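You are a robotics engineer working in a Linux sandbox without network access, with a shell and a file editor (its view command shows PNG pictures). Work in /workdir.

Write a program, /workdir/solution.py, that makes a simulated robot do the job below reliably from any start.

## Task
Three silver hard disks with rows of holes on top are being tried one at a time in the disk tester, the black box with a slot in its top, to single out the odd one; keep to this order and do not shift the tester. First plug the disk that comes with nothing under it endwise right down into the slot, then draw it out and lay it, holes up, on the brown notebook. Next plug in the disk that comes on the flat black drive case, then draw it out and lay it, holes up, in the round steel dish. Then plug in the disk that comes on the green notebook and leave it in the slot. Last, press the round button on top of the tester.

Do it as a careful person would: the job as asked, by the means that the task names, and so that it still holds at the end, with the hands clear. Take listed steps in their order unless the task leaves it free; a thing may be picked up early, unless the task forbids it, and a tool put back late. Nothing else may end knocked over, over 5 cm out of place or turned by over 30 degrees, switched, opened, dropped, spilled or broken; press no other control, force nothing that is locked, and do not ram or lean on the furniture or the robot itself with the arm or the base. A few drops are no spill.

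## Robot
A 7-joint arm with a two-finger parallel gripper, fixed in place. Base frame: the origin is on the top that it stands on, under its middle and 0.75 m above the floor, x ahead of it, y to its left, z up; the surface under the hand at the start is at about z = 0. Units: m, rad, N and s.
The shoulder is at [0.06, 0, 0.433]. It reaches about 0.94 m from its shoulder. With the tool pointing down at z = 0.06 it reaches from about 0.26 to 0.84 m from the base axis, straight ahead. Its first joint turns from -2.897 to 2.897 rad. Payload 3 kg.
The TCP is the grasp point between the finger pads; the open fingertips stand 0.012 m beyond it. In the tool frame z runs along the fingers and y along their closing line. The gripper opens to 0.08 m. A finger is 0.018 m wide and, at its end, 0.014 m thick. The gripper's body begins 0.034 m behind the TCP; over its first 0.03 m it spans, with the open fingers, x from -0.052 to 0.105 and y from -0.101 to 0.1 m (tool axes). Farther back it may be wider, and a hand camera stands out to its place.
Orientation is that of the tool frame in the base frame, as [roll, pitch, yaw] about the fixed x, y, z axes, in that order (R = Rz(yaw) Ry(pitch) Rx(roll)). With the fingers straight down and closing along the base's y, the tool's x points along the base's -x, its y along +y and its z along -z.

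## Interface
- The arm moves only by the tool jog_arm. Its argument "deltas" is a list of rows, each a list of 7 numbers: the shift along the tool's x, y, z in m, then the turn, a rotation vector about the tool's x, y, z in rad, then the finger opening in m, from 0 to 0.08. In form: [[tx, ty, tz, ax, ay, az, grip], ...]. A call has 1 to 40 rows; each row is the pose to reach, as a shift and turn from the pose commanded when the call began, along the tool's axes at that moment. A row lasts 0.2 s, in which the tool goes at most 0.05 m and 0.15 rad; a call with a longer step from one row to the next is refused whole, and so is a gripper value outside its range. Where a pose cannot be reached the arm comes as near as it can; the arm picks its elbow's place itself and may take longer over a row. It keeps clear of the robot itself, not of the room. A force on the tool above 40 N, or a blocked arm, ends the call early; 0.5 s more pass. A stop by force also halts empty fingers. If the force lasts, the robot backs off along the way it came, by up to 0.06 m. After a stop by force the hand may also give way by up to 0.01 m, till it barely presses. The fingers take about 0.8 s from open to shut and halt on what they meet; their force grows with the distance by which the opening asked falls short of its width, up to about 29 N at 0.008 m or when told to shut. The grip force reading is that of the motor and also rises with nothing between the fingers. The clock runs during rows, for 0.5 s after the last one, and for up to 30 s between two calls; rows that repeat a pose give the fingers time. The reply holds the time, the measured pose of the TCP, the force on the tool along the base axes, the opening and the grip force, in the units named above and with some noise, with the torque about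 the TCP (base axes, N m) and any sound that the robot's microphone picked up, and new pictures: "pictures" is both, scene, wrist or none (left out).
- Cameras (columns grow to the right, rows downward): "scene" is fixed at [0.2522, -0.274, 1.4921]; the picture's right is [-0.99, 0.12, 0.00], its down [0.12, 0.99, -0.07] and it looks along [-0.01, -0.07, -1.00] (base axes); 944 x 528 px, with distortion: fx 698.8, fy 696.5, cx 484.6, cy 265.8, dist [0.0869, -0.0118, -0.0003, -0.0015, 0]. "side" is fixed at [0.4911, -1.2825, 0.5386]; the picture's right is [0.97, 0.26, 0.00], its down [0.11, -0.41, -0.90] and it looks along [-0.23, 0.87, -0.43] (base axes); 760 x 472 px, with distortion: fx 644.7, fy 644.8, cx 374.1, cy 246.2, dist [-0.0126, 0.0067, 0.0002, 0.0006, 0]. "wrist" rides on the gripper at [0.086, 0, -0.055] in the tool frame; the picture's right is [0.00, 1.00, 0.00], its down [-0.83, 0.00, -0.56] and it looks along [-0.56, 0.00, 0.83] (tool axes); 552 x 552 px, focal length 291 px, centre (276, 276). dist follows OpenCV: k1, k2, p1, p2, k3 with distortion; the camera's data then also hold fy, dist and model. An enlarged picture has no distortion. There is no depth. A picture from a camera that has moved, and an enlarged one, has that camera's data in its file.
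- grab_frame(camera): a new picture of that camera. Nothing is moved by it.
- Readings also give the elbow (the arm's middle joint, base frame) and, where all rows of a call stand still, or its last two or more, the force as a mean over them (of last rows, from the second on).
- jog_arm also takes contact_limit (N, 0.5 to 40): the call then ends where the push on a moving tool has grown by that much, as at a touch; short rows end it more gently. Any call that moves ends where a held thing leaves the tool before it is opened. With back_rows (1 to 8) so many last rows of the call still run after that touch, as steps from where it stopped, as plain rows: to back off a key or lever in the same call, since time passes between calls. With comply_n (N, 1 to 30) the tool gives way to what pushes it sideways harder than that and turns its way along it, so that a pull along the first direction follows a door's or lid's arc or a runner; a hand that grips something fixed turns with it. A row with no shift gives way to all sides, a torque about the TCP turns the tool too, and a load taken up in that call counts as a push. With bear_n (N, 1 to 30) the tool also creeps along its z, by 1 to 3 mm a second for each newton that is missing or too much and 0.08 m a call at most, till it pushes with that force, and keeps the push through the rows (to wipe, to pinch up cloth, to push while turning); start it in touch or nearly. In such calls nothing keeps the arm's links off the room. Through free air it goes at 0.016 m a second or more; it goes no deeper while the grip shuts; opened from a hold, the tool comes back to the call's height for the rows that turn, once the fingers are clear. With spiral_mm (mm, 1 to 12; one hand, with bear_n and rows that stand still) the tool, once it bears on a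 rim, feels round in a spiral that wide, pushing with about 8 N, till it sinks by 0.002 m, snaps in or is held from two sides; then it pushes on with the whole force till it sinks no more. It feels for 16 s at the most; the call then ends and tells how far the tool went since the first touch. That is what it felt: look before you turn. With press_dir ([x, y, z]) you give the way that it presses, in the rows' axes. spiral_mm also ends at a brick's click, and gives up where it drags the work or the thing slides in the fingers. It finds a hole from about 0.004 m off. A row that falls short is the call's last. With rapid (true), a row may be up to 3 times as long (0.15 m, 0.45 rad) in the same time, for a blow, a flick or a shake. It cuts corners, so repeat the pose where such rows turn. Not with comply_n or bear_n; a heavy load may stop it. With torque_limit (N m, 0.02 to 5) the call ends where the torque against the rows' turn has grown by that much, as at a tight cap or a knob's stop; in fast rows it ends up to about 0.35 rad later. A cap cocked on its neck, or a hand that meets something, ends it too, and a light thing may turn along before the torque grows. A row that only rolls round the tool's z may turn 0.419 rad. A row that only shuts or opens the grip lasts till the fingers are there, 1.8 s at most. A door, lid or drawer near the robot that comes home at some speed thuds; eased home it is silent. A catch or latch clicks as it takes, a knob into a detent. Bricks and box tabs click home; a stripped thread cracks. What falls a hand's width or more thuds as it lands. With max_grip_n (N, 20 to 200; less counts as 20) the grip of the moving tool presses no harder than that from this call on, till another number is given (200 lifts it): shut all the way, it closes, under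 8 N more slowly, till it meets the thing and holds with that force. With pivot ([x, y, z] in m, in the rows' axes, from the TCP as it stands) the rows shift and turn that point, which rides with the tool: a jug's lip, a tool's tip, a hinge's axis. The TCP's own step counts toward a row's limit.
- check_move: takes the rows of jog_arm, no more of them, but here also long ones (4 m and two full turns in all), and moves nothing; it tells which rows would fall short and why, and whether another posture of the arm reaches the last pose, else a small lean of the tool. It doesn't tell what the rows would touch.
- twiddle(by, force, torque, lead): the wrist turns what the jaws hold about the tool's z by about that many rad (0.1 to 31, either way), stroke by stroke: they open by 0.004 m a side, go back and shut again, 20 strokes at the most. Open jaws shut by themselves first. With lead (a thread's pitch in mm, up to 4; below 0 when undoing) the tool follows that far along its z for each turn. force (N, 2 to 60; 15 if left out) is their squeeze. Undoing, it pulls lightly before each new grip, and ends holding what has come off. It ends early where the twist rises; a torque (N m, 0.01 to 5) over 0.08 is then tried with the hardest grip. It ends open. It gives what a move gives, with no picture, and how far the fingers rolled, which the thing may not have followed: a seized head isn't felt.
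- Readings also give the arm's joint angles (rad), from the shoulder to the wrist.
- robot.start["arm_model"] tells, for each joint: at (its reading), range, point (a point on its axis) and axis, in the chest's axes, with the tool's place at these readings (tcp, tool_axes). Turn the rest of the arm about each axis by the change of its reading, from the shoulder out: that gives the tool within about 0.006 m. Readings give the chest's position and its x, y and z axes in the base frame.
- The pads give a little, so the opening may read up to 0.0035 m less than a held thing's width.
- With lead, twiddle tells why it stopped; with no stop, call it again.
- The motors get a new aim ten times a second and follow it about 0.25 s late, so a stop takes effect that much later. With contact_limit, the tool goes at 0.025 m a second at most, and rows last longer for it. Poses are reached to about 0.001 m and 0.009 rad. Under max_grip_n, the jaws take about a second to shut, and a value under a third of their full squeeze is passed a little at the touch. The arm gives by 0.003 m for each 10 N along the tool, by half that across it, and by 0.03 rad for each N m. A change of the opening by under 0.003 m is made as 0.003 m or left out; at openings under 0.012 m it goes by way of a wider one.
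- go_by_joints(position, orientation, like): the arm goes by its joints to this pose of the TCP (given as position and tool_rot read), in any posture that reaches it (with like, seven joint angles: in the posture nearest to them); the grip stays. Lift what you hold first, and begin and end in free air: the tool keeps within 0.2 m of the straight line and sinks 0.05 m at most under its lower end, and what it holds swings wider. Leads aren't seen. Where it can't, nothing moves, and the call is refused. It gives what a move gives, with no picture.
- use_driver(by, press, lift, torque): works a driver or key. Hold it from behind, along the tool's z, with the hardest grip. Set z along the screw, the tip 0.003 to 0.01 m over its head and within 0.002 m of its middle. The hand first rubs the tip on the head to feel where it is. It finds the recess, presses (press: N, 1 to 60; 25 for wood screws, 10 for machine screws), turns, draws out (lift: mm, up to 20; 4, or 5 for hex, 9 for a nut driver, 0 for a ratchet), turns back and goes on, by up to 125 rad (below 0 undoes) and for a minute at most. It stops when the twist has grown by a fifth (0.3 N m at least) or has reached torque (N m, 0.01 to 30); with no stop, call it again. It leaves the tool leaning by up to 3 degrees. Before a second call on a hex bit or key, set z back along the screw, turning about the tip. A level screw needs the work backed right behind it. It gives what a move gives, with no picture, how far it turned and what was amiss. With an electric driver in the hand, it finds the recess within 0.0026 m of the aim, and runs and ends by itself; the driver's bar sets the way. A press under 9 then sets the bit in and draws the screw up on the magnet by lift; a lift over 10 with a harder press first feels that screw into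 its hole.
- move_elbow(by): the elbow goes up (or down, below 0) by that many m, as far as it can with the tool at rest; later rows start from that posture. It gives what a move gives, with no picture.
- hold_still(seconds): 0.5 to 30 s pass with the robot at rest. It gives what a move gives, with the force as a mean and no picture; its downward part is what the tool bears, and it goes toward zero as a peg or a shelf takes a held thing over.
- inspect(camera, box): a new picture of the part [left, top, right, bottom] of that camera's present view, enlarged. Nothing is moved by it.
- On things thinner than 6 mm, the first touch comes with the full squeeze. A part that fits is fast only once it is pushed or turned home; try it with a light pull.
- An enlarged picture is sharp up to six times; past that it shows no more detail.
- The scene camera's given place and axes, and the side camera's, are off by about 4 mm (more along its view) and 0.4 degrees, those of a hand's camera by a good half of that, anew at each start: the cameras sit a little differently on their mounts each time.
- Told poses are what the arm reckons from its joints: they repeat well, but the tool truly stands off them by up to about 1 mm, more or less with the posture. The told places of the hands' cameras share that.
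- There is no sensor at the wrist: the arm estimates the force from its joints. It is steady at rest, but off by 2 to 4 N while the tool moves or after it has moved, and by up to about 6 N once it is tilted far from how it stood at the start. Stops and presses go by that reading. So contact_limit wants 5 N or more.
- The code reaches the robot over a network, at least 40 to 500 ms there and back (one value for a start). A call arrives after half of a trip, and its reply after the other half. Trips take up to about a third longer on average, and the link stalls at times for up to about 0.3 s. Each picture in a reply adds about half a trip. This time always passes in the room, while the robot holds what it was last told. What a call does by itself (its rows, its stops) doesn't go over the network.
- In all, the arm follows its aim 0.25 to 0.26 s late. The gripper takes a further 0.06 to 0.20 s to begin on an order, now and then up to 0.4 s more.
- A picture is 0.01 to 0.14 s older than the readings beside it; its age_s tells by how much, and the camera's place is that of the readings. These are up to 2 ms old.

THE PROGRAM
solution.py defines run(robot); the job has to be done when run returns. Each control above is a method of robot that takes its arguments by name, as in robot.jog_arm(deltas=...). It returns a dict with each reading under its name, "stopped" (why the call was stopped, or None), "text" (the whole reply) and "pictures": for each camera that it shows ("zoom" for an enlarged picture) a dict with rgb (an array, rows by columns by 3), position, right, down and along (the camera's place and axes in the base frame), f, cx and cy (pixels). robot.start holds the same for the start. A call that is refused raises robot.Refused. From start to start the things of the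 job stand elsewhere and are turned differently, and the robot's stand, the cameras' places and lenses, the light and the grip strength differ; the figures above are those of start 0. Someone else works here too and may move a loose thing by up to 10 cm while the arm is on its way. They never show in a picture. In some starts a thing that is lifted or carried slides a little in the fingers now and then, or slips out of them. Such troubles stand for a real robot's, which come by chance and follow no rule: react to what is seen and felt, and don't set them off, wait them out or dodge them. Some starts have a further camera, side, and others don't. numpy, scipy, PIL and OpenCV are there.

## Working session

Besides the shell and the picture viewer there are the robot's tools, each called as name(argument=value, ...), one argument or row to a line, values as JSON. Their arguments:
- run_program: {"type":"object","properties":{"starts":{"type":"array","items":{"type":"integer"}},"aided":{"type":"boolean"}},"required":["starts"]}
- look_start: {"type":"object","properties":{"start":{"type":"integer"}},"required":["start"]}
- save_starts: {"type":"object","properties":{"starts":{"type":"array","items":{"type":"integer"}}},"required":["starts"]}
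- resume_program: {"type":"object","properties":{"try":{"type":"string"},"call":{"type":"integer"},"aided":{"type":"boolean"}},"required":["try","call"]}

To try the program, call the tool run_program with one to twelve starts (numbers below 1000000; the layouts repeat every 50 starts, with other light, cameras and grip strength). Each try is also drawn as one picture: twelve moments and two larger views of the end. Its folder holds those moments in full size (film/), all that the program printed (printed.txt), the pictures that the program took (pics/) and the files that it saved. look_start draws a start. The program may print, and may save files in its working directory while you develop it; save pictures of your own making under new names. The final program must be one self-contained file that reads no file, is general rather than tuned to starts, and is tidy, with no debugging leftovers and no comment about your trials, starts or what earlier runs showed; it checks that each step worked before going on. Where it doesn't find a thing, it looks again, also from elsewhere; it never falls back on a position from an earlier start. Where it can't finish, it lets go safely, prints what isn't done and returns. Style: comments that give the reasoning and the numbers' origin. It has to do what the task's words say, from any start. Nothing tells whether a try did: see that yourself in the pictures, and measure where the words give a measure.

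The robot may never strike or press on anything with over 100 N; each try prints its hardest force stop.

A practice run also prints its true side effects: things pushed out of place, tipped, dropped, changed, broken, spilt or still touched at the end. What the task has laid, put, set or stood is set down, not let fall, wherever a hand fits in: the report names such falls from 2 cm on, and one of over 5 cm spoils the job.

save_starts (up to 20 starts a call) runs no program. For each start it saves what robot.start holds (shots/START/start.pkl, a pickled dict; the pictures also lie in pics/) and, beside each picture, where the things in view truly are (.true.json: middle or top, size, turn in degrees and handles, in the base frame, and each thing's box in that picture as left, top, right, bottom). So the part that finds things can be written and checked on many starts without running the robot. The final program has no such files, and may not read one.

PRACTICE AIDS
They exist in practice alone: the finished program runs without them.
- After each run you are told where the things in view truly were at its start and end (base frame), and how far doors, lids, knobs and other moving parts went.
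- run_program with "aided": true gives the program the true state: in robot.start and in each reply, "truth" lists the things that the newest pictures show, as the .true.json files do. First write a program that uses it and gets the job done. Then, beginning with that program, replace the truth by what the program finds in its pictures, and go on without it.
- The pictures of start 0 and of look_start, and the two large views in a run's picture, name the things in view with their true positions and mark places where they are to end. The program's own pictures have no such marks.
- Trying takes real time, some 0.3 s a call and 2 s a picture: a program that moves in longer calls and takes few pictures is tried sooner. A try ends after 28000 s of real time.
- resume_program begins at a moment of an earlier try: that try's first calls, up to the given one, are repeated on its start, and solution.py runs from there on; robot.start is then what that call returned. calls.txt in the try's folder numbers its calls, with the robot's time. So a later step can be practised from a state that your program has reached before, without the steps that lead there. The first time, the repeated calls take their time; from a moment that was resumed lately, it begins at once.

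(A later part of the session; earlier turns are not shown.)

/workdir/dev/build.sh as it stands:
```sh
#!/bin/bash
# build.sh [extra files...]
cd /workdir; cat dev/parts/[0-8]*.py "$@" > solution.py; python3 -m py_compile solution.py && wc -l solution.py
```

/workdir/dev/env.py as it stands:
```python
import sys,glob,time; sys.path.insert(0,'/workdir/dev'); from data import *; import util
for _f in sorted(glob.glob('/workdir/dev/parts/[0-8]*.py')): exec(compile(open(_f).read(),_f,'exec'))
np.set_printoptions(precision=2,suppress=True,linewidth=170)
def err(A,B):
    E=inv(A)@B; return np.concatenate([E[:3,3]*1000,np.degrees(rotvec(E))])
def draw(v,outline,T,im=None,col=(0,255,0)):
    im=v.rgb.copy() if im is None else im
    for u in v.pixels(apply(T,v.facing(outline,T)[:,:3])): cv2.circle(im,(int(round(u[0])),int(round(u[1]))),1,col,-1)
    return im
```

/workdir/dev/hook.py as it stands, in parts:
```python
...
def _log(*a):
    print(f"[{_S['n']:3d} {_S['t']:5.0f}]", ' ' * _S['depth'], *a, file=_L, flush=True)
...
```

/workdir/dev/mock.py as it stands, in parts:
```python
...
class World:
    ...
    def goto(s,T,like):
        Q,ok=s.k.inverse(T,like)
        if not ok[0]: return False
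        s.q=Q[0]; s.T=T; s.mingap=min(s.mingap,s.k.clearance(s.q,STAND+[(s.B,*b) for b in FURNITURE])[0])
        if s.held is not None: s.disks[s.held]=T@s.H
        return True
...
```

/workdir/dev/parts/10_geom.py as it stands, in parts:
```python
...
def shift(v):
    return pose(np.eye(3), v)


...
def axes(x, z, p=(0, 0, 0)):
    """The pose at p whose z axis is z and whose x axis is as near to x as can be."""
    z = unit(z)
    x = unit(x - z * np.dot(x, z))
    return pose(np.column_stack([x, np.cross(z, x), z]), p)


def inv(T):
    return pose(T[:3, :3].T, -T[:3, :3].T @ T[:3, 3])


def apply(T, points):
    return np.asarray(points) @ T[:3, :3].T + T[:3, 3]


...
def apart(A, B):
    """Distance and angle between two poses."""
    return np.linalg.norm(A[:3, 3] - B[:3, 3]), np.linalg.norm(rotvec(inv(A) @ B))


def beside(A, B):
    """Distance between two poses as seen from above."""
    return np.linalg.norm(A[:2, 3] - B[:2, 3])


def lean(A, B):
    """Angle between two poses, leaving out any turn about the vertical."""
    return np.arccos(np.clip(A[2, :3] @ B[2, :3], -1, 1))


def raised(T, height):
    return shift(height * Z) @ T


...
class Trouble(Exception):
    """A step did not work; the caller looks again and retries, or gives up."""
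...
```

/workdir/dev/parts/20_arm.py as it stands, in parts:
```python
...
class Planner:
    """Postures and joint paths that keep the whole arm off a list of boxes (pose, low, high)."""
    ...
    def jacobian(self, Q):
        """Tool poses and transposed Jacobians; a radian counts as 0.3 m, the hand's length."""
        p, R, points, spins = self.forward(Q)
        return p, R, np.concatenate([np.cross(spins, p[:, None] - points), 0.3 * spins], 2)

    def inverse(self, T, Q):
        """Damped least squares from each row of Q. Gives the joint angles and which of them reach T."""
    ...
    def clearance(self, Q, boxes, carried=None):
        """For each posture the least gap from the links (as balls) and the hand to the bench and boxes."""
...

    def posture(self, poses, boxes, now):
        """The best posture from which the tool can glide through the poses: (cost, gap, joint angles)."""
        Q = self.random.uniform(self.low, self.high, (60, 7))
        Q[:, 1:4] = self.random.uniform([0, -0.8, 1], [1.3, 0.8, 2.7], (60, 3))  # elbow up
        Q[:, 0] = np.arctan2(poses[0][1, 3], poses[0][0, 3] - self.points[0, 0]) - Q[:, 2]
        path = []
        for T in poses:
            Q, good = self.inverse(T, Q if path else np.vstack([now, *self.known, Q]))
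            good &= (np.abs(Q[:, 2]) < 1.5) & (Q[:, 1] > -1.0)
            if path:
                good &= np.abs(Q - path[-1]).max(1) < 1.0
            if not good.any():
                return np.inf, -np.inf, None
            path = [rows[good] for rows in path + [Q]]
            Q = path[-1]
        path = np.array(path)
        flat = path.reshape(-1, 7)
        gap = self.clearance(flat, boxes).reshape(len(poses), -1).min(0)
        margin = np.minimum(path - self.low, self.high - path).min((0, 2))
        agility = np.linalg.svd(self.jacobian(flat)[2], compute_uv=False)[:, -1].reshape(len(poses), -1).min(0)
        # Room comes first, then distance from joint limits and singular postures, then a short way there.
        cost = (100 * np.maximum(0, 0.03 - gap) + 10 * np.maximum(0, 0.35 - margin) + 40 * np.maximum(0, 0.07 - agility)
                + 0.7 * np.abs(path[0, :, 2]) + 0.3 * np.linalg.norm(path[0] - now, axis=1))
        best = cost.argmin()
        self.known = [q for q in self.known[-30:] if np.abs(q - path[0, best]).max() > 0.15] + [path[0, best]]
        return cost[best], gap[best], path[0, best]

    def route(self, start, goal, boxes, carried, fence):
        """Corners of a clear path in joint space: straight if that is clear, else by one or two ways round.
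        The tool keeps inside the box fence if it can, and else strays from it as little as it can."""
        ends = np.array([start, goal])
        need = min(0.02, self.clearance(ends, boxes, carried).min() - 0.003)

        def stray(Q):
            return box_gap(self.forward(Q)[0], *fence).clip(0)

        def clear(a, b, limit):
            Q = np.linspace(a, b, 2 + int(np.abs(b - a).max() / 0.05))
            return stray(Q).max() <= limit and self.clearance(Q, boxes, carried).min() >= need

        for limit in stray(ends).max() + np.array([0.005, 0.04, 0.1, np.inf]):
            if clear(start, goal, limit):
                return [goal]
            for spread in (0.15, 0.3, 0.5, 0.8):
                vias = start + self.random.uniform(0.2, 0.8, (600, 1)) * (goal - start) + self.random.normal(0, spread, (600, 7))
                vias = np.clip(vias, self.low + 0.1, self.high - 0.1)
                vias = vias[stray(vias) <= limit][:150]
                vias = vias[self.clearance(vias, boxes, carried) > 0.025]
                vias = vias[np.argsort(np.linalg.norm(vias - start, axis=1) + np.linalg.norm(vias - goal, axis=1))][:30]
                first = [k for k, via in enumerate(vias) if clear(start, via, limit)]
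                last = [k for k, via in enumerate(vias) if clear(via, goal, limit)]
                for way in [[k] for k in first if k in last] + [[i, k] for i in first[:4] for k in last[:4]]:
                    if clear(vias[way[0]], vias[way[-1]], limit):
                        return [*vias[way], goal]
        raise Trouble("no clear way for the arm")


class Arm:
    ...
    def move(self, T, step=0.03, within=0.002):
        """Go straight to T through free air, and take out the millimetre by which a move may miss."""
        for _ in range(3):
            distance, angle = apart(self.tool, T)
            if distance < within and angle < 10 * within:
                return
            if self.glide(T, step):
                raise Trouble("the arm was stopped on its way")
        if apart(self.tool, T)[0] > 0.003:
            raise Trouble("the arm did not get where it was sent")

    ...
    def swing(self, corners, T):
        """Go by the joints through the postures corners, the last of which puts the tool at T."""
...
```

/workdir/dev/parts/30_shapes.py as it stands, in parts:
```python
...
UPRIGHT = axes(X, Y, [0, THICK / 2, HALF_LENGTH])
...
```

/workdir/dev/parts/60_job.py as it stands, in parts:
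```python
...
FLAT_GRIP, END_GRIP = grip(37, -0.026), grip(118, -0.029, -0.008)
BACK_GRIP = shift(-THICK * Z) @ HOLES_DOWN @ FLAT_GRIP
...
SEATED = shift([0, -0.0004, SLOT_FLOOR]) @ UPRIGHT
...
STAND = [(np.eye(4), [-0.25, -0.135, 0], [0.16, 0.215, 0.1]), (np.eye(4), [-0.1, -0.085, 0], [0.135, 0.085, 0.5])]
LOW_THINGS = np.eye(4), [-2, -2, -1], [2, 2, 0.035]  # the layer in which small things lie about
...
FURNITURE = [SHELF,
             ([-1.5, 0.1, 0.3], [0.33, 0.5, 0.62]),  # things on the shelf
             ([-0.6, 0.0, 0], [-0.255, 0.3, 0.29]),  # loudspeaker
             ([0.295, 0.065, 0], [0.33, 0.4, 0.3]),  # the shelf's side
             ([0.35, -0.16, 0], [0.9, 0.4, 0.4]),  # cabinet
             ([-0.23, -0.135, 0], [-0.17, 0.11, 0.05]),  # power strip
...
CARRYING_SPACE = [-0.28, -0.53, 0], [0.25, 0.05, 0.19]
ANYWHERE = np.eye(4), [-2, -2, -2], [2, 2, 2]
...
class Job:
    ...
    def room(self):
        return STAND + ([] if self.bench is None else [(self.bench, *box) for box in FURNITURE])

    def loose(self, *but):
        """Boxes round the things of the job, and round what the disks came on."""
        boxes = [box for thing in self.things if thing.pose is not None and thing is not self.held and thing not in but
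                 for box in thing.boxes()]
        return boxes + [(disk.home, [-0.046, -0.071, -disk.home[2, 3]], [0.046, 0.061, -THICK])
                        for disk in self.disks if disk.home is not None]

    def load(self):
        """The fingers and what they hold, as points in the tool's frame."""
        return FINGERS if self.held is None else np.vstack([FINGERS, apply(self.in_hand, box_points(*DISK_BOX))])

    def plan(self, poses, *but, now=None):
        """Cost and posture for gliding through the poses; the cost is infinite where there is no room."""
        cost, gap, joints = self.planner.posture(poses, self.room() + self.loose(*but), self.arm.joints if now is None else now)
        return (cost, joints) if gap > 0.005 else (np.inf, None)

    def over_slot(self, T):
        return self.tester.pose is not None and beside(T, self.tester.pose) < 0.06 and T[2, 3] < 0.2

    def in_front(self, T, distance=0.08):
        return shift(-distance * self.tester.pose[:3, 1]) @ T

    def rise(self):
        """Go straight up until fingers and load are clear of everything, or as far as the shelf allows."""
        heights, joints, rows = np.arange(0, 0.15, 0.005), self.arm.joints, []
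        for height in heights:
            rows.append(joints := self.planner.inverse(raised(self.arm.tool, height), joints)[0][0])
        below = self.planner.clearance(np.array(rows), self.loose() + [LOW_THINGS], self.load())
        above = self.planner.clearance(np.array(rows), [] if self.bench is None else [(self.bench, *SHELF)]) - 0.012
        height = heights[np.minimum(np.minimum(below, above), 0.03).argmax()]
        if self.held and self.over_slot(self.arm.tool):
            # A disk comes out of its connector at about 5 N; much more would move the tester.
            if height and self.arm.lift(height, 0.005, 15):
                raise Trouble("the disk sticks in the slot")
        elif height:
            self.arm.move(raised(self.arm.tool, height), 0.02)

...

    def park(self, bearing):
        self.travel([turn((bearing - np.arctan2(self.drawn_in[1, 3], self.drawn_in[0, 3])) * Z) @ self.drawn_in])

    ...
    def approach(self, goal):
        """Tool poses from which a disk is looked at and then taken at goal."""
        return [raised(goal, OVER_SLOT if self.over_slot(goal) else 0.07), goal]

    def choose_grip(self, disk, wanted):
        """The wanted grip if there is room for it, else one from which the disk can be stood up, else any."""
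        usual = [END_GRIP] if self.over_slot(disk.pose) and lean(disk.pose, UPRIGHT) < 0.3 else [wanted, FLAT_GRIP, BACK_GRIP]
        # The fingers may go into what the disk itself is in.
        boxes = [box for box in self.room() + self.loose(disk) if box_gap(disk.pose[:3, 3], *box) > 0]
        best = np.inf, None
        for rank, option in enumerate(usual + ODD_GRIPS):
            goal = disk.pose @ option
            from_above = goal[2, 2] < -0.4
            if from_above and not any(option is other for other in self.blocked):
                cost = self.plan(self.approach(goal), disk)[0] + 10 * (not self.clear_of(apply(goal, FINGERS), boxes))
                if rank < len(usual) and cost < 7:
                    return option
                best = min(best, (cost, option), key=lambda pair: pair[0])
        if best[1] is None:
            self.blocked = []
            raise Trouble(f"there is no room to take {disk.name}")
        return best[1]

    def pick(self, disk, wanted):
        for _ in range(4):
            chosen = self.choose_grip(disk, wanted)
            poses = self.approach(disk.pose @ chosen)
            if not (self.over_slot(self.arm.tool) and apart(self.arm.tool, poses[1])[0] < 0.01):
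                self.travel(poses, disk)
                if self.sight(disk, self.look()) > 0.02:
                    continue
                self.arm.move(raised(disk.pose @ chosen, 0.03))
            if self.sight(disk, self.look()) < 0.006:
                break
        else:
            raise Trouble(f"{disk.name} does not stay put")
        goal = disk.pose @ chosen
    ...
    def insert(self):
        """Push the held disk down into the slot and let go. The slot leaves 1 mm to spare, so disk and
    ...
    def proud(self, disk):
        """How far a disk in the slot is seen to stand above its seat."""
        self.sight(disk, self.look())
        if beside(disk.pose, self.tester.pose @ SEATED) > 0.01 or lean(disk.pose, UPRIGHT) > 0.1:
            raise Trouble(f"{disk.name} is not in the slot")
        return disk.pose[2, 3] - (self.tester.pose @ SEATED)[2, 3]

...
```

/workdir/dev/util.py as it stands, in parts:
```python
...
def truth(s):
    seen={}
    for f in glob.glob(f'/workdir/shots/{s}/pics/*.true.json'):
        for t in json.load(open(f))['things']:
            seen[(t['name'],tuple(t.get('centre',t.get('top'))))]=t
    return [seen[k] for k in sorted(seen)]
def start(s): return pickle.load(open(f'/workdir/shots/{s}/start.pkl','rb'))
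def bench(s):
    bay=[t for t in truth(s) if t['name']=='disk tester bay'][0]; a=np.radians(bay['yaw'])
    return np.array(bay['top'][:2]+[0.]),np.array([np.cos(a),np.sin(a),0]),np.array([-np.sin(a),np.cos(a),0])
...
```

```bash
cd /workdir; cat /tmp/mock/plain*.txt | grep -a "travel" | awk '{for(i=1;i<=NF;i++) if($i=="gap" && $(i+1)<14) print}' | cut -c1-170 | head -30; echo; cat /tmp/mock/plain*.txt | grep -a carry | awk '{for(i=1;i<=NF;i++){ if($i=="Ymin" && $(i+1)<-545) print; else if($i=="zmax" && $(i+1)>215) print; else if($i=="Xmax" && $(i+1)>275) print}}' | cut -c1-170 | sort -u | head -30; grep -a -A12 "===== 23" /tmp/mock/plain15.txt | cut -c1-170;  python3 - <<'EOF'
import sys; sys.path.insert(0,'/workdir/dev'); import util, numpy as np
for n in range(30):
    o,ex,ey=util.bench(n); d=[t for t in util.truth(n) if t['name']=='steel parts dish']; nb=[t for t in util.truth(n) if t['name']=='brown notebook']
    f=lambda t: (np.round((np.array(t[0]['centre'])-o)@np.array([ex,ey]).T*1000).astype(int).tolist()) if t else None
    print(n,f(d),f(nb),np.round(-o@np.array([ex,ey]).T*1000).astype(int).tolist(),end=' | ')
EOF
```

```text
[149   224]   travel [208.1  27.5  98. ] q [-0.7  1.1 -0.2  1.5  0.2 -0.1 -3. ] gap 9 carry Ymin 27 Xmax 208 zmax 98
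[151   226]   travel [208.1  27.5  98. ] q [-0.7  1.1 -0.2  1.5  0.1 -0.1 -3. ] gap 9 carry Ymin 27 Xmax 208 zmax 98
[ 14    21]   travel [-118.4 -498.4   96. ] q [-2.5  0.8  0.9  2.7  2.3  0.  -0.9] gap 11 
[144   216]   travel [154.6 -77.5  98. ] q [-0.1  0.9 -0.   1.7 -1.3  0.5 -1.1] gap 7 carry Ymin -77 Xmax 155 zmax 98
[ 13    20]   travel [-118.4 -498.4   96. ] q [-2.3  0.8  0.8  2.8  2.6  0.2 -1.1] gap 11 
[ 12    18]   travel [-118.4 -498.4   96. ] q [-2.3  0.8  0.8  2.8  2.6  0.2 -1.1] gap 11 
[ 12    18]   travel [-118.4 -498.4   96. ] q [-2.5  0.8  0.9  2.7  2.3  0.  -0.9] gap 11 

[ 26    39]    travel [-100. -491.  142.] q [-1.2  0.3  0.1  2.7  1.1  1.  -3. ] gap 63 carry Ymin -560 Xmax -95 zmax 144
[ 26    39]    travel [-100. -491.  142.] q [-2.   0.3 -0.   2.7  1.1  1.  -3. ] gap 78 carry Ymin -559 Xmax -96 zmax 143
[ 27    40]    travel [-100. -491.  142.] q [-1.2  0.3  0.1  2.7  1.1  1.  -3. ] gap 63 carry Ymin -560 Xmax -95 zmax 144
[ 43    64]    travel [  0.  -83.4 155. ] q [-1.9  0.9  0.9  2.2 -1.2  0.2 -3.3] gap 49 carry Ymin -372 Xmax 111 zmax 230
[ 44    66]    travel [  0.  -83.4 155. ] q [-1.2  1.   0.9  2.2 -1.2  0.3 -3.3] gap 49 carry Ymin -411 Xmax 109 zmax 250
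[ 45    68]    travel [  0.  -83.4 155. ] q [-1.2  1.   0.9  2.2 -1.2  0.3 -3.3] gap 49 carry Ymin -411 Xmax 109 zmax 251
[ 55    82]    travel [-100. -477.  145.] q [-1.5  0.2 -0.   2.7 -1.1  0.5 -0.4] gap 95 carry Ymin -477 Xmax 17 zmax 241
[ 98   147]    travel [-100. -491.  142.] q [-2.   0.3 -0.   2.7  1.1  1.  -3. ] gap 78 carry Ymin -607 Xmax 50 zmax 178
[109   164]    travel [  0.  -83.4 155. ] q [-0.2  0.9  0.8  2.1 -1.1  0.2 -3.3] gap 49 carry Ymin -400 Xmax 133 zmax 221
[110   165]    travel [  0.  -83.4 155. ] q [-0.2  0.9  0.8  2.1 -1.1  0.2 -3.3] gap 49 carry Ymin -400 Xmax 133 zmax 221
[116   174]    travel [ -0.  -83.4 155. ] q [-1.3  1.3  1.1  2.1 -1.5  0.6 -3.2] gap 49 carry Ymin -470 Xmax 155 zmax 276
[133   200]    travel [-100. -477.  145.] q [-1.6  0.2  0.   2.8 -1.2  0.5 -0.3] gap 56 carry Ymin -477 Xmax 142 zmax 239
[173   260]    travel [-100. -491.  142.] q [-2.   0.3 -0.   2.7  1.1  1.  -3. ] gap 78 carry Ymin -501 Xmax 209 zmax 220
[212   318]  ===== 23 {}
[  0   318]  survey
[  0   318]   find the tester
[  0   318]    search the tester scene pic 0 [] -> [(0.9, [530.0, -450.0, 0.0], '')]
[  0   318]   search a row of three disks scene pic 0 [] -> [(0.9, [50.0, -350.0, 10.0], ''), (0.9, [50.0, -500.0, 26.0], ''), (0.9, [50.0, -670.0, 17.0], '')]
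[  0   318]   find the brown notebook
[  0   318]    search the brown notebook scene pic 0 [] -> [(0.9, [130.0, -209.0, 0.0], '')]
[  0   318]   find the dish
[  0   318]    search the dish scene pic 0 [] -> [(0.9, [560.0, -648.0, 0.0], '')]
[  0   318]  calibrate
[  2     3]   travel [-100. -506.   96.] q [-1.9  0.4  0.   2.6  1.1  0.7  0.2] gap 98 
[  2     3]   sight the first disk pic 0  moved 0.0 at [-100. -480.   10.] 
[  3     4]   travel [ -81.6 -498.4   96. ] q [-1.8  0.5  0.   2.4  0.4  0.9  0.2] gap 98 
0 [228, 39] [-219, -334] [-400, -530] | 1 [211, 32] [-134, -304] [-450, -530] | 2 [198, -99] [-136, -311] [-450, -530] | 3 [112, -182] [-228, -325] [-450, -530] | 4 [262, -90] [-231, -339] [-450, -530] | 5 [220, 13] [-132, -261] [-450, -530] | 6 [190, -155] [-185, -298] [-450, -530] | 7 [241, -18] [-234, -340] [-450, -530] | 8 [184, -7] [-179, -295] [-450, -530] | 9 [109, -160] [-169, -292] [-400, -480] | 10 [253, -148] [-211, -308] [-450, -530] | 11 [177, -83] [-170, -247] [-450, -530] | 12 [229, 32] [-135, -315] [-450, -530] | 13 [194, -33] [-239, -398] [-450, -530] | 14 [182, -22] [-146, -306] [-400, -530] | 15 [231, -127] [-191, -325] [-450, -530] | 16 [212, -111] [-240, -303] [-450, -530] | 17 [256, -139] [-239, -292] [-400, -480] | 18 [197, -93] [-156, -314] [-400, -530] | 19 [244, 12] [-245, -310] [-450, -530] | 20 [263, -75] [-197, -335] [-400, -530] | 21 [205, -54] [-172, -329] [-450, -530] | 22 [177, -28] [-170, -260] [-450, -530] | 23 [198, 30] [-241, -400] [-450, -530] | 24 [198, -98] [-167, -319] [-450, -530] | 25 [243, -52] [-253, -392] [-450, -530] | 26 [175, -112] [-202, -342] [-450, -530] | 27 [209, -46] [-162, -306] [-450, -530] | 28 [267, -98] [-245, -320] [-450, -530] | 29 [202, 40] [-196, -320] [-400, -480] | 
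```

```bash
cd /workdir; python3 - <<'EOF'
p='dev/mock.py'; s=open(p).read()
s=s.replace("s.q=Q[0]; s.T=T; s.mingap=min(s.mingap,s.k.clearance(s.q,STAND+[(s.B,*b) for b in FURNITURE])[0])",
"s.q=Q[0]; s.T=T; gs=[s.k.clearance(s.q,[b])[0] for b in STAND+[(s.B,*b) for b in FURNITURE]]; s.mingap=min(s.mingap,*gs)\n        if min(gs)<0.006: _log('TIGHT',np.argmin(gs),round(min(gs)*1000),apply(inv(s.B),T[:3,3])*1000,s.q)")
open(p,'w').write(s)
EOF
(OMP_NUM_THREADS=1 python3 dev/mock.py plain 11 12 &  OMP_NUM_THREADS=1 python3 dev/mock.py plain 23 24; wait); grep -a -B5 -A2 TIGHT /tmp/mock/plain11.txt /tmp/mock/plain23.txt -h | cut -c1-170 | head -60
```

```text
11 {} [] calls 214 gap -1 21s The job is done. 
23 {} [] calls 224 gap -27 24s The job is done. 
[  0     0]   find the brown notebook
[  0     0]    search the brown notebook scene pic 0 [] -> [(0.9, [398.0, 2.0, 0.0], '')]
[  0     0]   find the dish
[  0     0]    search the dish scene pic 0 [] -> [(0.9, [759.0, -127.0, 0.0], '')]
[  0     0]  calibrate
[  1     0]   TIGHT 2 -1 [-305.4  -67.4  271.1] [ 0.5 -0.1  0.   2.6  0.   0.6  0.5]
[  1     0]   TIGHT 2 -1 [-305.4  -67.4  287.7] [ 0.5 -0.1  0.   2.6  0.   0.6  0.5]
[  1     0]   TIGHT 2 -1 [-305.4  -67.4  304.4] [ 0.5 -0.1  0.   2.6  0.   0.7  0.5]
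[  4     6]   travel [-100. -506.   96.] q [-1.   0.4 -0.   2.7  1.3  0.7  0.1] gap 48 
[  4     6]   sight the first disk pic 0  moved 0.0 at [-100. -480.   10.] 
--
[ 38    57]    travel [  0.  -83.4 155. ] q [-1.5  0.7  0.6  2.2  0.5  0.1  1.6] gap 49 carry Ymin -330 Xmax 75 zmax 176
[ 38    57]    look pic 0  in hand [-0.  0.  0.] [ 0. -0. -0.] 
[ 38    57]    sight the tester pic 0  moved 0.0 at [0. 0. 0.] 
[ 39    58]    look pic 0  in hand [-0.  0.  0.] [ 0. -0. -0.] 
[ 39    58]    sight the tester pic 0  moved 0.0 at [0. 0. 0.] 
[ 41    60]    TIGHT 2 6 [  0.   -3.4 107. ] [-1.2  0.8  0.5  2.   0.5  0.1  1.7]
[ 41    60]    TIGHT 2 6 [  0.   -3.4 104. ] [-1.2  0.9  0.5  2.   0.5  0.1  1.7]
[ 41    60]    TIGHT 2 5 [  0.   -3.4 101. ] [-1.2  0.9  0.5  1.9  0.5  0.1  1.7]
[ 41    60]    TIGHT 2 5 [  0.   -3.4 100. ] [-1.2  0.9  0.5  1.9  0.5  0.1  1.7]
[ 41    62]    lower True left 2.0 F 4
[ 42    62]    TIGHT 2 5 [  0.   -3.4 100. ] [-1.2  0.9  0.5  1.9  0.5  0.1  1.7]
[ 43    63]    TIGHT 2 5 [  0.   -3.4 100. ] [-1.2  0.9  0.5  1.9  0.5  0.1  1.7]
[ 44    64]    TIGHT 2 5 [  0.   -3.4 100. ] [-1.2  0.9  0.5  1.9  0.5  0.1  1.7]
[ 47    70]    bear z 100.0 F 4 free 0 click False
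[ 47    70]    look pic 0  in hand [-0.  0. -0.] [ 0. -0. -0.] 
[ 48    70]    TIGHT 2 5 [  0.   -3.4 100. ] [-1.2  0.9  0.5  1.9  0.5  0.1  1.7]
[ 48    70]    TIGHT 2 5 [  0.   -3.4 100. ] [-1.2  0.9  0.5  1.9  0.5  0.1  1.7]
[ 48    70]    TIGHT 2 5 [  0.   -3.4 100. ] [-1.2  0.9  0.5  1.9  0.5  0.1  1.7]
[ 48    72]   sight the first disk pic 0  moved 0.0 at [ 0.   4.6 71. ] 
[ 48    72]   proud 0.0
[ 48    72]  lay the first disk the brown notebook
[ 48    72]   lies_on False 470.9 z 53.0 lean 90.0
[ 48    72]   pick the first disk
[ 48    72]    grip [15]
[ 48    72]    sight the first disk pic 0  moved 0.0 at [ 0.   4.6 71. ] 
[ 49    72]    TIGHT 2 5 [  0.   -3.4 100. ] [-1.2  0.9  0.5  1.9  0.5  0.1  1.7]
[ 49    72]    TIGHT 2 5 [  0.   -3.4 100. ] [-1.2  0.9  0.5  1.9  0.5  0.1  1.7]
[ 49    72]    TIGHT 2 5 [  0.   -3.4 100. ] [-1.2  0.9  0.5  1.9  0.5  0.1  1.7]
[ 50    74]    TIGHT 2 6 [  0.   -3.4 104.6] [-1.2  0.9  0.5  2.   0.5  0.1  1.7]
[ 50    74]    TIGHT 2 6 [  0.   -3.4 109.2] [-1.2  0.8  0.5  2.   0.5  0.1  1.7]
[ 50    75]    look pic 0  in hand [ 0.  0. -0.] [ 0. -0. -0.] 
[ 50    75]   put_aside
[ 51    75]    TIGHT 2 4 [  0.   -3.4 164.7] [-1.2  0.7  0.5  2.   0.5  0.2  1.8]
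[ 51    75]    TIGHT 2 -1 [  0.   -3.4 169.5] [-1.2  0.7  0.5  2.   0.5  0.2  1.8]
[ 51    75]    TIGHT 2 -6 [  0.   -3.4 174.3] [-1.2  0.7  0.5  2.   0.5  0.2  1.8]
[ 51    75]    TIGHT 2 -11 [  0.   -3.4 179.2] [-1.2  0.7  0.5  2.   0.5  0.2  1.8]
[ 51    75]    TIGHT 2 -16 [  0.   -3.4 184. ] [-1.2  0.6  0.5  2.   0.5  0.2  1.8]
[ 51    75]    TIGHT 2 -21 [  0.   -3.4 188.8] [-1.2  0.6  0.5  2.   0.5  0.2  1.8]
[ 51    75]    TIGHT 2 -25 [  0.   -3.4 193.7] [-1.2  0.6  0.5  2.   0.5  0.2  1.8]
[ 51    75]    TIGHT 2 -25 [  0.   -3.4 198.5] [-1.2  0.6  0.5  2.   0.5  0.2  1.8]
[ 51    75]    TIGHT 2 -20 [  0.   -3.4 203.3] [-1.2  0.6  0.5  2.   0.5  0.3  1.8]
[ 51    75]    TIGHT 2 -24 [  0.   -3.4 208.2] [-1.2  0.6  0.5  2.   0.5  0.3  1.8]
[ 51    75]    TIGHT 2 -26 [  0.   -3.4 213. ] [-1.2  0.6  0.5  2.1  0.5  0.3  1.8]
[ 51    75]    TIGHT 2 -21 [  0.   -3.4 217.8] [-1.2  0.6  0.5  2.1  0.5  0.3  1.8]
[ 51    75]    TIGHT 2 -23 [  0.   -3.4 222.7] [-1.2  0.6  0.5  2.1  0.5  0.3  1.8]
[ 51    75]    TIGHT 2 -27 [  0.   -3.4 227.5] [-1.2  0.5  0.5  2.1  0.5  0.3  1.8]
[ 51    75]    TIGHT 2 -25 [  0.   -3.4 232.3] [-1.2  0.5  0.5  2.1  0.5  0.3  1.8]
[ 51    75]    TIGHT 2 -25 [  0.   -3.4 237.2] [-1.2  0.5  0.5  2.1  0.5  0.3  1.8]
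[ 51    75]    TIGHT 2 -23 [  0.   -3.4 242. ] [-1.2  0.5  0.5  2.1  0.5  0.3  1.8]
```

```bash
cd /workdir; cat > dev/t_post.py <<'EOF'
from env import *
for n in (23,0,9):
    st=util.start(n); k=Planner(st); o,ex,ey=util.bench(n); B=axes(ex,Z,o)
    if n==23: print(k.low,k.high)
    boxes=STAND+[(B,*b) for b in FURNITURE]
    aim=B@SEATED@END_GRIP; fr=lambda T,d=.08: shift(-d*B[:3,1])@T
    poses=[fr(raised(aim,.055)),raised(aim,.045),aim]
    r=np.random.default_rng(0); Q=r.uniform(k.low,k.high,(3000,7)); Q[:,1:4]=r.uniform([0,-1.4,1],[1.3,1.4,2.7],(3000,3)); Q[:,0]=np.arctan2(aim[1,3],aim[0,3]-.06)-Q[:,2]
    path=[]
    for T in poses:
        Q,good=k.inverse(T,Q)
        if path: good&=np.abs(Q-path[-1]).max(1)<1
        path=[p[good] for p in path+[Q]]; Q=path[-1]
    path=np.array(path); flat=path.reshape(-1,7)
    gap=k.clearance(flat,boxes).reshape(3,-1).min(0); margin=np.minimum(path-k.low,k.high-path).min((0,2)); ag=np.linalg.svd(k.jacobian(flat)[2],compute_uv=False)[:,-1].reshape(3,-1).min(0)
    cost=100*np.maximum(0,.03-gap)+10*np.maximum(0,.35-margin)+40*np.maximum(0,.07-ag)+.7*np.abs(path[0,:,2])
    shown=[]; print(n,len(cost),'good<1.9',(cost<1.9).mean(),(cost<2.5).mean())
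    for i in np.argsort(cost):
        if all(np.abs(path[0,i]-s).max()>.3 for s in shown):
            shown.append(path[0,i]); print(f'{cost[i]:.2f} gap {gap[i]*1000:.0f} marg {margin[i]:.2f} ag {ag[i]:.3f}',path[0,i],path[2,i])
        if len(shown)>9: break
EOF
cd dev; python3 t_post.py
```

```text
[-2.86 -1.73 -2.86  0.1  -2.86 -0.58 -3.65] [2.86 1.73 2.86 3.04 2.86 3.12 2.08]
23 1856 good<1.9 0.0 0.02209051724137931
2.07 gap 23 marg 0.29 ag 0.099 [-2.15  1.3   1.13  2.08 -1.42  0.58 -3.36] [-1.88  1.43  1.05  1.83 -1.48  0.55 -3.29]
3.11 gap 23 marg 0.17 ag 0.084 [-1.99  1.05  0.95  2.11 -1.12  0.33 -3.47] [-1.71  1.19  0.83  1.86 -1.16  0.31 -3.39]
3.18 gap 2 marg 0.35 ag 0.084 [-1.44  0.65  0.57  2.18  0.57  0.14  1.57] [-1.2   0.86  0.45  1.94  0.52  0.11  1.69]
3.22 gap 23 marg 0.24 ag 0.089 [ 1.08 -1.15 -2.11  2.09 -1.27  0.44 -3.41] [ 1.35 -1.29 -2.21  1.84 -1.32  0.41 -3.32]
3.33 gap 21 marg 0.15 ag 0.103 [-1.56  0.69  0.65  2.21  0.27  0.11  1.8 ] [-1.29  0.89  0.51  1.96  0.24  0.08  1.9 ]
4.36 gap 23 marg 0.03 ag 0.114 [-1.64  0.73  0.7   2.22 -0.03  0.1   2.03] [-1.33  0.91  0.53  1.97  0.08  0.07  2.02]
4.64 gap -14 marg 0.53 ag 0.072 [-1.25  0.6   0.4   2.14  0.88  0.22  1.36] [-1.08  0.83  0.35  1.91  0.8   0.16  1.49]
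4.77 gap 23 marg 0.03 ag 0.121 [-2.26  1.61  1.29  2.08 -1.65  0.86 -3.35] [-2.    1.7   1.24  1.83 -1.71  0.8  -3.3 ]
5.21 gap 23 marg 0.06 ag 0.084 [ 1.24 -0.95 -2.28  2.14 -0.92  0.24 -3.59] [ 1.53 -1.1  -2.41  1.89 -0.94  0.21 -3.5 ]
5.64 gap -26 marg 0.69 ag 0.074 [-0.95  0.56  0.1   2.11  1.15  0.35  1.19] [-0.86  0.8   0.12  1.87  1.11  0.28  1.3 ]
0 2261 good<1.9 0.04599734630694383 0.08226448474126492
1.34 gap 23 marg 0.38 ag 0.070 [-2.01  1.01  0.95  2.22 -1.31  0.29 -3.26] [-1.72  1.17  0.84  1.96 -1.38  0.28 -3.15]
2.14 gap 23 marg 0.43 ag 0.081 [ 1.05 -1.13 -2.1   2.21 -1.43  0.41 -3.22] [ 1.33 -1.28 -2.2   1.95 -1.5   0.4  -3.12]
2.18 gap 23 marg 0.28 ag 0.099 [-2.19  1.32  1.15  2.2  -1.57  0.59 -3.2 ] [-1.92  1.45  1.07  1.95 -1.65  0.58 -3.12]
2.84 gap 23 marg 0.21 ag 0.066 [-1.85  0.85  0.81  2.26 -1.    0.12 -3.44] [-1.54  1.    0.64  2.   -1.03  0.09 -3.33]
3.28 gap 3 marg 0.34 ag 0.079 [-1.51  0.63  0.69  2.32  0.58  0.03  1.59] [-1.22  0.83  0.53  2.08  0.54 -0.01  1.69]
3.40 gap 23 marg 0.13 ag 0.097 [-1.58  0.66  0.72  2.35  0.27  0.    1.84] [-1.28  0.85  0.55  2.1   0.27 -0.03  1.92]
3.59 gap 23 marg 0.09 ag 0.081 [-1.34  0.81  0.39  1.74 -2.77 -0.42 -1.42] [-1.1   1.03  0.28  1.44 -2.76 -0.44 -1.31]
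3.84 gap 23 marg 0.21 ag 0.065 [ 1.28 -0.85 -2.33  2.26 -1.02  0.13 -3.43] [ 1.6  -1.01 -2.49  2.   -1.05  0.1  -3.32]
3.88 gap 23 marg 0.05 ag 0.068 [-1.24  0.78  0.22  1.78 -2.47 -0.45 -1.68] [-1.01  1.    0.12  1.48 -2.45 -0.47 -1.55]
3.92 gap 23 marg 0.16 ag 0.110 [ 0.89 -1.45 -1.93  2.2  -1.65  0.72 -3.21] [ 1.16 -1.57 -1.99  1.96 -1.74  0.69 -3.14]
9 2487 good<1.9 0.021712907117008445 0.0546843586650583
1.39 gap 23 marg 0.50 ag 0.071 [-1.39  1.06  1.03  2.35 -1.57  0.36 -3.1 ] [-1.11  1.23  0.93  2.1  -1.68  0.37 -2.95]
2.11 gap 23 marg 0.40 ag 0.083 [ 1.68 -1.17 -2.05  2.36 -1.63  0.47 -3.1 ] [ 1.96 -1.33 -2.14  2.11 -1.74  0.48 -2.97]
2.33 gap 23 marg 0.22 ag 0.072 [-0.68  0.71  0.45  2.   -2.63 -0.31 -1.62] [-0.41  0.91  0.33  1.74 -2.59 -0.3  -1.54]
2.48 gap 23 marg 0.35 ag 0.038 [-1.08  0.74  0.74  2.41 -1.14  0.   -3.3 ] [-0.67  0.88  0.5   2.15 -1.19 -0.07 -3.11]
2.70 gap 23 marg 0.23 ag 0.104 [-1.56  1.36  1.17  2.36 -1.72  0.66 -3.13] [-1.28  1.5   1.1   2.12 -1.83  0.65 -3.02]
3.10 gap 23 marg 0.48 ag 0.049 [ 1.9  -0.88 -2.26  2.36 -1.41  0.16 -3.13] [ 2.21 -1.05 -2.39  2.1  -1.55  0.16 -2.93]
3.25 gap 23 marg 0.18 ag 0.053 [-0.6   0.68  0.32  2.05 -2.32 -0.34 -1.92] [-0.36  0.88  0.22  1.8  -2.27 -0.32 -1.84]
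3.38 gap 3 marg 0.34 ag 0.081 [-0.91  0.62  0.85  2.5   0.48 -0.09  1.64] [-0.57  0.81  0.65  2.26  0.49 -0.14  1.7 ]
3.72 gap 23 marg 0.10 ag 0.098 [-0.94  0.63  0.82  2.53  0.18 -0.1   1.89] [-0.58  0.81  0.61  2.28  0.22 -0.15  1.94]
4.14 gap 23 marg 0.10 ag 0.059 [-1.    0.68  0.7   2.46 -0.83 -0.06 -3.55] [-0.6   0.83  0.47  2.22 -0.78 -0.13 -3.46]
```

```bash
cd /workdir; python3 - <<'EOF'
p='dev/parts/20_arm.py'; s=open(p).read()
old=s[s.index("    def posture("):s.index("    def route(")]
new='''    def rate(self, poses, boxes, now, Q):
        """From the guesses Q, postures that let the tool glide through the poses, with their costs and gaps."""
        path = []
        for T in poses:
            Q, good = self.inverse(T, Q)
            good &= (np.abs(Q[:, 2]) < 1.5) & (Q[:, 1] > -1.0)  # elbow up
            if path:
                good &= np.abs(Q - path[-1]).max(1) < 1.0
            if not good.any():
                return Q[:1], np.array([np.inf]), np.array([-np.inf])
            path = [rows[good] for rows in path + [Q]]
            Q = path[-1]
        path = np.array(path)
        flat = path.reshape(-1, 7)
        gap = self.clearance(flat, boxes).reshape(len(poses), -1).min(0)
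        margin = np.minimum(path - self.low, self.high - path).min((0, 2))
        agility = np.linalg.svd(self.jacobian(flat)[2], compute_uv=False)[:, -1].reshape(len(poses), -1).min(0)
        # Room comes first, then distance from joint limits and singular postures, then a short way there.
        cost = (100 * np.maximum(0, 0.03 - gap) + 300 * np.maximum(0, 0.015 - gap)
                + 10 * np.maximum(0, 0.35 - margin) + 40 * np.maximum(0, 0.07 - agility)
                + 0.7 * np.abs(path[0, :, 2]) + 0.3 * np.linalg.norm(path[0] - now, axis=1))
        return path[0], cost, gap

    def posture(self, poses, boxes, now, rounds):
        """The best posture from which the tool can glide through the poses: (cost, gap, joint angles).
        The first round guesses at random; further rounds also search near the best so far."""
        kept, near = np.vstack([now, *self.known]), np.empty((0, 7))
        for _ in range(rounds):
            Q = self.random.uniform(self.low, self.high, (60, 7))
            Q[:, 1:4] = self.random.uniform([0, -1.2, 1], [1.4, 1.2, 2.7], (60, 3))
            Q[:, 0] = np.arctan2(poses[0][1, 3], poses[0][0, 3] - self.points[0, 0]) - Q[:, 2]
            Q, cost, gap = self.rate(poses, boxes, now, np.vstack([kept, near, Q]))
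            order = np.argsort(cost)
            kept = Q[order[:10]]
            near = kept[self.random.integers(len(kept), size=40)] + self.random.normal(0, 0.15, (40, 7))
        self.known = [q for q in self.known[-30:] if np.abs(q - kept[0]).max() > 0.15] + [kept[0]]
        return cost[order[0]], gap[order[0]], kept[0]

'''
s=s.replace(old,new)
open(p,'w').write(s)
p='dev/parts/60_job.py'; s=open(p).read()
s=s.replace('''    def plan(self, poses, *but, now=None):
        """Cost and posture for gliding through the poses; the cost is infinite where there is no room."""
        cost, gap, joints = self.planner.posture(poses, self.room() + self.loose(*but), self.arm.joints if now is None else now)
''','''    def plan(self, poses, *but, now=None, rounds=1):
        """Cost and posture for gliding through the poses; the cost is infinite where there is no room."""
        now = self.arm.joints if now is None else now
        cost, gap, joints = self.planner.posture(poses, self.room() + self.loose(*but), now, rounds)
''')
old=s[s.index("        for _ in range(3):\n            _, joints = self.plan(way"):s.index("    def park(")]
new='''        _, joints = self.plan(way, *but, rounds=5)
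        if joints is None:
            raise Trouble("there is no room for the arm")
        boxes = self.room() + self.loose() + [LOW_THINGS]
        fence = (self.bench, *CARRYING_SPACE) if self.held else ANYWHERE
        self.arm.swing(self.planner.route(self.arm.joints, joints, boxes, self.load(), fence), way[0])
        self.arm.move(poses[0])

'''
s=s.replace(old,new)
s=s.replace('''        height = heights[np.minimum(np.minimum(below, above), 0.03).argmax()]
''','''        height = heights[np.minimum(np.minimum(below, np.minimum.accumulate(above)), 0.03).argmax()]
''')
s=s.replace('''        usual = [END_GRIP] if self.over_slot(disk.pose) and lean(disk.pose, UPRIGHT) < 0.3 else [wanted, FLAT_GRIP, BACK_GRIP]
''','''        if self.in_slot(disk):
            return END_GRIP
        usual = [wanted, FLAT_GRIP, BACK_GRIP]
''')
s=s.replace('''self.plan(self.approach(goal), disk)[0] + 10''','''self.plan(self.approach(goal), disk, rounds=2)[0] + 10''')
s=s.replace('''            if not (self.over_slot(self.arm.tool) and apart(self.arm.tool, poses[1])[0] < 0.01):
''','''            distance, angle = apart(self.arm.tool, poses[1])
            if not self.in_slot(disk) or distance > 0.01 or angle > 0.1:  # else the fingers are still round it
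''')
s=s.replace('''    def in_front(self''','''    def in_slot(self, disk):
        return beside(disk.pose, self.tester.pose @ SEATED) < 0.01 and lean(disk.pose, UPRIGHT) < 0.15

    def in_front(self''')
s=s.replace('''        if beside(disk.pose, self.tester.pose @ SEATED) > 0.01 or lean(disk.pose, UPRIGHT) > 0.1:
''','''        if not self.in_slot(disk):
''')
open(p,'w').write(s)
EOF
(OMP_NUM_THREADS=1 python3 dev/mock.py plain 0 15 > /tmp/mp1.txt 2>&1 &) ; OMP_NUM_THREADS=1 timeout 575 python3 dev/mock.py plain 15 30 > /tmp/mp2.txt 2>&1; cat /tmp/mp1.txt /tmp/mp2.txt
```

```text
0 {} [] calls 232 gap 9 34s The job is done. 
1 {} [] calls 210 gap 18 33s The job is done. 
2 {} [] calls 213 gap 18 31s The job is done. 
3 {} [] calls 214 gap 18 28s The job is done. 
4 {} [] calls 217 gap 18 31s The job is done. 
5 {} [] calls 219 gap 18 30s The job is done. 
6 {} [] calls 223 gap 18 27s The job is done. 
7 {} [] calls 225 gap 18 27s The job is done. 
8 {} [] calls 208 gap 18 26s The job is done. 
9 {} [] calls 224 gap 11 37s The job is done. 
10 {} [] calls 211 gap 18 30s The job is done. 
11 {} [] calls 218 gap 18 28s The job is done. 
12 {} [] calls 225 gap 18 26s The job is done. 
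13 {} [] calls 234 gap 18 28s The job is done. 
14 {} [] calls 226 gap 11 32s The job is done. 
15 {} [] calls 212 gap 18 32s The job is done. 
16 {} [] calls 225 gap 18 30s The job is done. 
17 {} [] calls 238 gap 18 36s The job is done. 
18 {} [] calls 229 gap 18 31s The job is done. 
19 {} [] calls 220 gap 18 31s The job is done. 
20 {} [] calls 232 gap 11 32s The job is done. 
21 {} [] calls 216 gap 18 29s The job is done. 
22 {} [] calls 213 gap 18 29s The job is done. 
23 {} [] calls 238 gap 17 31s The job is done. 
24 {} [] calls 225 gap 18 29s The job is done. 
25 {} [] calls 238 gap 18 29s The job is done. 
26 {} [] calls 213 gap 18 29s The job is done. 
27 {} [] calls 210 gap 18 29s The job is done. 
28 {} [] calls 219 gap 18 26s The job is done. 
29 {} [] calls 225 gap 11 32s The job is done. 
```

```bash
cd /workdir; dev/build.sh dev/hook.py
```

```text
1362 solution.py
```

run_program(
  starts=[1,3,4],
  aided=true,
)

```text
start 1: the program ran to its end; ended at 574 s after 431 calls; force stops 1, the hardest at 40 N; side effects: none; picture: runs/021_start1/film.png
truly, at the start (base frame, m): spare disk middle [0.279, -0.216, 0.005], turned 45.0 degrees; disk tester bay top [0.693, 0.057, 0.02], turned -45.0 degrees; brown notebook middle [0.383, -0.063, 0.004], turned -12.0 degrees; spare disk middle [0.386, -0.322, 0.021], turned 45.0 degrees; steel parts dish middle [0.865, -0.07, 0.021], turned -32.0 degrees; spare disk middle [0.506, -0.442, 0.012], turned 45.0 degrees; test button middle [0.695, 0.009, 0.055], slid to -0.0 (shut 0.0, open 0.002); external drive middle [0.389, -0.318, 0.008], turned -45.0 degrees; brown notebook cover middle [0.384, -0.064, 0.008], turned to -0.0 degrees (shut 0.0, open 180.0); laptop battery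 middle [0.58, -0.268, 0.009], turned -40.0 degrees; green notebook cover middle [0.503, -0.46, 0.007], turned to -0.0 degrees (shut 0.0, open 180.0); green notebook middle [0.502, -0.459, 0.003], turned -45.0 degrees
truly, at the end (base frame, m): spare disk middle [0.384, -0.066, 0.013], turned 77.0 degrees; disk tester bay top [0.693, 0.057, 0.02], turned -45.0 degrees; brown notebook middle [0.383, -0.063, 0.004], turned -12.0 degrees; spare disk middle [0.862, -0.07, 0.028], turned 0.0 degrees; steel parts dish middle [0.864, -0.07, 0.021], turned -32.0 degrees; spare disk middle [0.694, 0.056, 0.076], turned -132.0 degrees; test button middle [0.695, 0.01, 0.055], slid to -0.0 (shut 0.0, open 0.002); disk tester middle [0.686, 0.05, 0.028], turned -45.0 degrees; disk tester cord middle [0.619, 0.16, 0.031]; laptop battery middle [0.58, -0.268, 0.009], turned -40.0 degrees; black power adapter middle [0.542, 0.189, 0.039], turned -45.0 degrees; power strip middle [0.539, 0.185, 0.021], turned -45.0 degrees; brown notebook cover middle [0.384, -0.064, 0.008], turned to -0.0 degrees (shut 0.0, open 180.0); power strip switch middle [0.603, 0.25, 0.045], turned to -12.0 degrees (shut -12.0, open 12.0); small white plug middle [0.435, 0.18, 0.004], turned 109.0 degrees; black micro plug middle [0.472, 0.241, 0.004], turned -137.0 degrees
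truly, parts that move: test button slides from 0 (shut) to 2 (open) mm: -0 at the start, -0 to 1.1 on the way, -0 at the end; brown notebook cover turns from 0 (shut) to 180 (open) degrees: -0 at the start, -0 to -0 on the way, -0 at the end; green notebook cover turns from 0 (shut) to 180 (open) degrees: -0 at the start, -0 to -0 on the way, -0 at the end; speaker volume knob turns from 0 (shut) to 270 (open) degrees: 0 at the start, 0 to 0 on the way, 0 at the end; power strip switch turns from -12 (shut) to 12 (open) degrees: -12 at the start, -12 to -12 on the way, -12 at the end
Trouble: the disk slipped out of the fingers.
Trouble: the disk slipped out of the fingers.
Trouble: the disk slipped out of the fingers.
Trouble: the disk slipped out of the fingers.
The job is done.

start 3: the program ran to its end; ended at 507 s after 356 calls; force stops 0; side effects: none; picture: runs/021_start3/film.png
truly, at the start (base frame, m): spare disk middle [0.279, -0.216, 0.005], turned 45.0 degrees; disk tester bay top [0.693, 0.057, 0.02], turned -45.0 degrees; brown notebook middle [0.302, -0.011, 0.004], turned -89.0 degrees; spare disk middle [0.385, -0.322, 0.021], turned 45.0 degrees; steel parts dish middle [0.643, -0.151, 0.021], turned -135.0 degrees; spare disk middle [0.506, -0.442, 0.012], turned 45.0 degrees; test button middle [0.695, 0.009, 0.055], slid to -0.0 (shut 0.0, open 0.002); external drive middle [0.389, -0.318, 0.008], turned -45.0 degrees; green notebook cover middle [0.502, -0.46, 0.007], turned to -0.0 degrees (shut 0.0, open 180.0); green notebook middle [0.502, -0.46, 0.003], turned -45.0 degrees; laptop battery middle [0.58, -0.268, 0.009], turned -40.0 degrees
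truly, at the end (base frame, m): spare disk middle [0.304, -0.011, 0.013], turned -178.0 degrees; disk tester bay top [0.693, 0.057, 0.02], turned -45.0 degrees; brown notebook middle [0.302, -0.011, 0.004], turned -88.0 degrees; spare disk middle [0.641, -0.146, 0.026], turned -63.0 degrees; steel parts dish middle [0.642, -0.15, 0.021], turned -138.0 degrees; spare disk middle [0.694, 0.057, 0.076], turned -132.0 degrees; test button middle [0.695, 0.009, 0.055], slid to -0.0 (shut 0.0, open 0.002); disk tester middle [0.686, 0.05, 0.028], turned -45.0 degrees; disk tester cord middle [0.619, 0.16, 0.031]; laptop battery middle [0.58, -0.268, 0.009], turned -40.0 degrees; black power adapter middle [0.542, 0.189, 0.039], turned -45.0 degrees; power strip middle [0.539, 0.185, 0.021], turned -45.0 degrees; power strip switch middle [0.604, 0.25, 0.045], turned to -12.0 degrees (shut -12.0, open 12.0); sponge middle [0.82, 0.127, 0.339]; brown notebook cover middle [0.302, -0.011, 0.008], turned to -0.0 degrees (shut 0.0, open 180.0); black usb plug middle [0.388, 0.193, 0.004], turned -137.0 degrees
truly, parts that move: test button slides from 0 (shut) to 2 (open) mm: -0 at the start, -0 to 1.1 on the way, -0 at the end; green notebook cover turns from 0 (shut) to 180 (open) degrees: -0 at the start, -0 to -0 on the way, -0 at the end; brown notebook cover turns from 0 (shut) to 180 (open) degrees: -0 at the start, -0 to -0 on the way, -0 at the end; power strip switch turns from -12 (shut) to 12 (open) degrees: -12 at the start, -12 to -12 on the way, -12 at the end; speaker volume knob turns from 0 (shut) to 270 (open) degrees: 0 at the start, 0 to 0 on the way, 0 at the end
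Trouble: the disk slipped out of the fingers.
Trouble: the disk slipped out of the fingers.
Trouble: the disk slipped out of the fingers.
The job is done.

start 4: the program ran to its end; ended at 410 s after 280 calls; force stops 0; side effects: none; picture: runs/021_start4/film.png
truly, at the start (base frame, m): spare disk middle [0.279, -0.216, 0.005], turned 45.0 degrees; disk tester bay top [0.693, 0.057, 0.02], turned -45.0 degrees; brown notebook middle [0.29, -0.02, 0.004], turned 108.0 degrees; spare disk middle [0.386, -0.322, 0.021], turned 45.0 degrees; steel parts dish middle [0.815, -0.192, 0.021], turned 43.0 degrees; spare disk middle [0.506, -0.442, 0.012], turned 45.0 degrees; test button middle [0.695, 0.009, 0.055], slid to -0.0 (shut 0.0, open 0.002); external drive middle [0.389, -0.318, 0.008], turned -45.0 degrees; green notebook cover middle [0.503, -0.46, 0.007], turned to -0.0 degrees (shut 0.0, open 180.0); green notebook middle [0.502, -0.459, 0.003], turned -45.0 degrees; laptop battery middle [0.58, -0.268, 0.009], turned -40.0 degrees; brown notebook cover middle [0.29, -0.019, 0.008], turned to -0.0 degrees (shut 0.0, open 180.0)
truly, at the end (base frame, m): spare disk middle [0.292, -0.019, 0.013], turned -162.0 degrees; disk tester bay top [0.693, 0.057, 0.02], turned -45.0 degrees; brown notebook middle [0.29, -0.019, 0.004], turned 108.0 degrees; spare disk middle [0.283, -0.212, 0.056], turned -87.0 degrees; steel parts dish middle [0.815, -0.192, 0.021], turned 43.0 degrees; spare disk middle [0.506, -0.442, 0.012], turned 45.0 degrees; test button middle [0.695, 0.01, 0.055], slid to -0.0 (shut 0.0, open 0.002); brown notebook cover middle [0.29, -0.019, 0.008], turned to -0.0 degrees (shut 0.0, open 180.0); external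 drive middle [0.389, -0.318, 0.008], turned -45.0 degrees; usb charger middle [0.242, 0.188, 0.014], turned 169.0 degrees; black usb plug middle [0.388, 0.193, 0.004], turned -137.0 degrees; small white plug middle [0.435, 0.18, 0.004], turned 109.0 degrees; white usb plug middle [0.251, 0.233, 0.014], turned 169.0 degrees; laptop battery middle [0.58, -0.268, 0.009], turned -40.0 degrees; black power adapter middle [0.542, 0.189, 0.039], turned -45.0 degrees; black usb cable middle [0.381, 0.271, 0.002]
truly, parts that move: test button slides from 0 (shut) to 2 (open) mm: -0 at the start, -0 to -0 on the way, -0 at the end; green notebook cover turns from 0 (shut) to 180 (open) degrees: -0 at the start, -0 to -0 on the way, -0 at the end; brown notebook cover turns from 0 (shut) to 180 (open) degrees: -0 at the start, -0 to -0 on the way, -0 at the end; power strip switch turns from -12 (shut) to 12 (open) degrees: -12 at the start, -12 to -12 on the way, -12 at the end
Trouble: the disk slipped out of the fingers.
Trouble: the second disk does not stay put.
Trouble: the second disk does not stay put.
Trouble: the second disk does not stay put.
Trouble: the second disk does not stay put.
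Trouble: the second disk does not stay put.
Trouble: there is no room to take the second disk.
Not done: plug in the second disk; lay it in the dish; plug in the third disk; see that the first disk is still on the notebook; see that the second disk is still in the dish; press the button.
```

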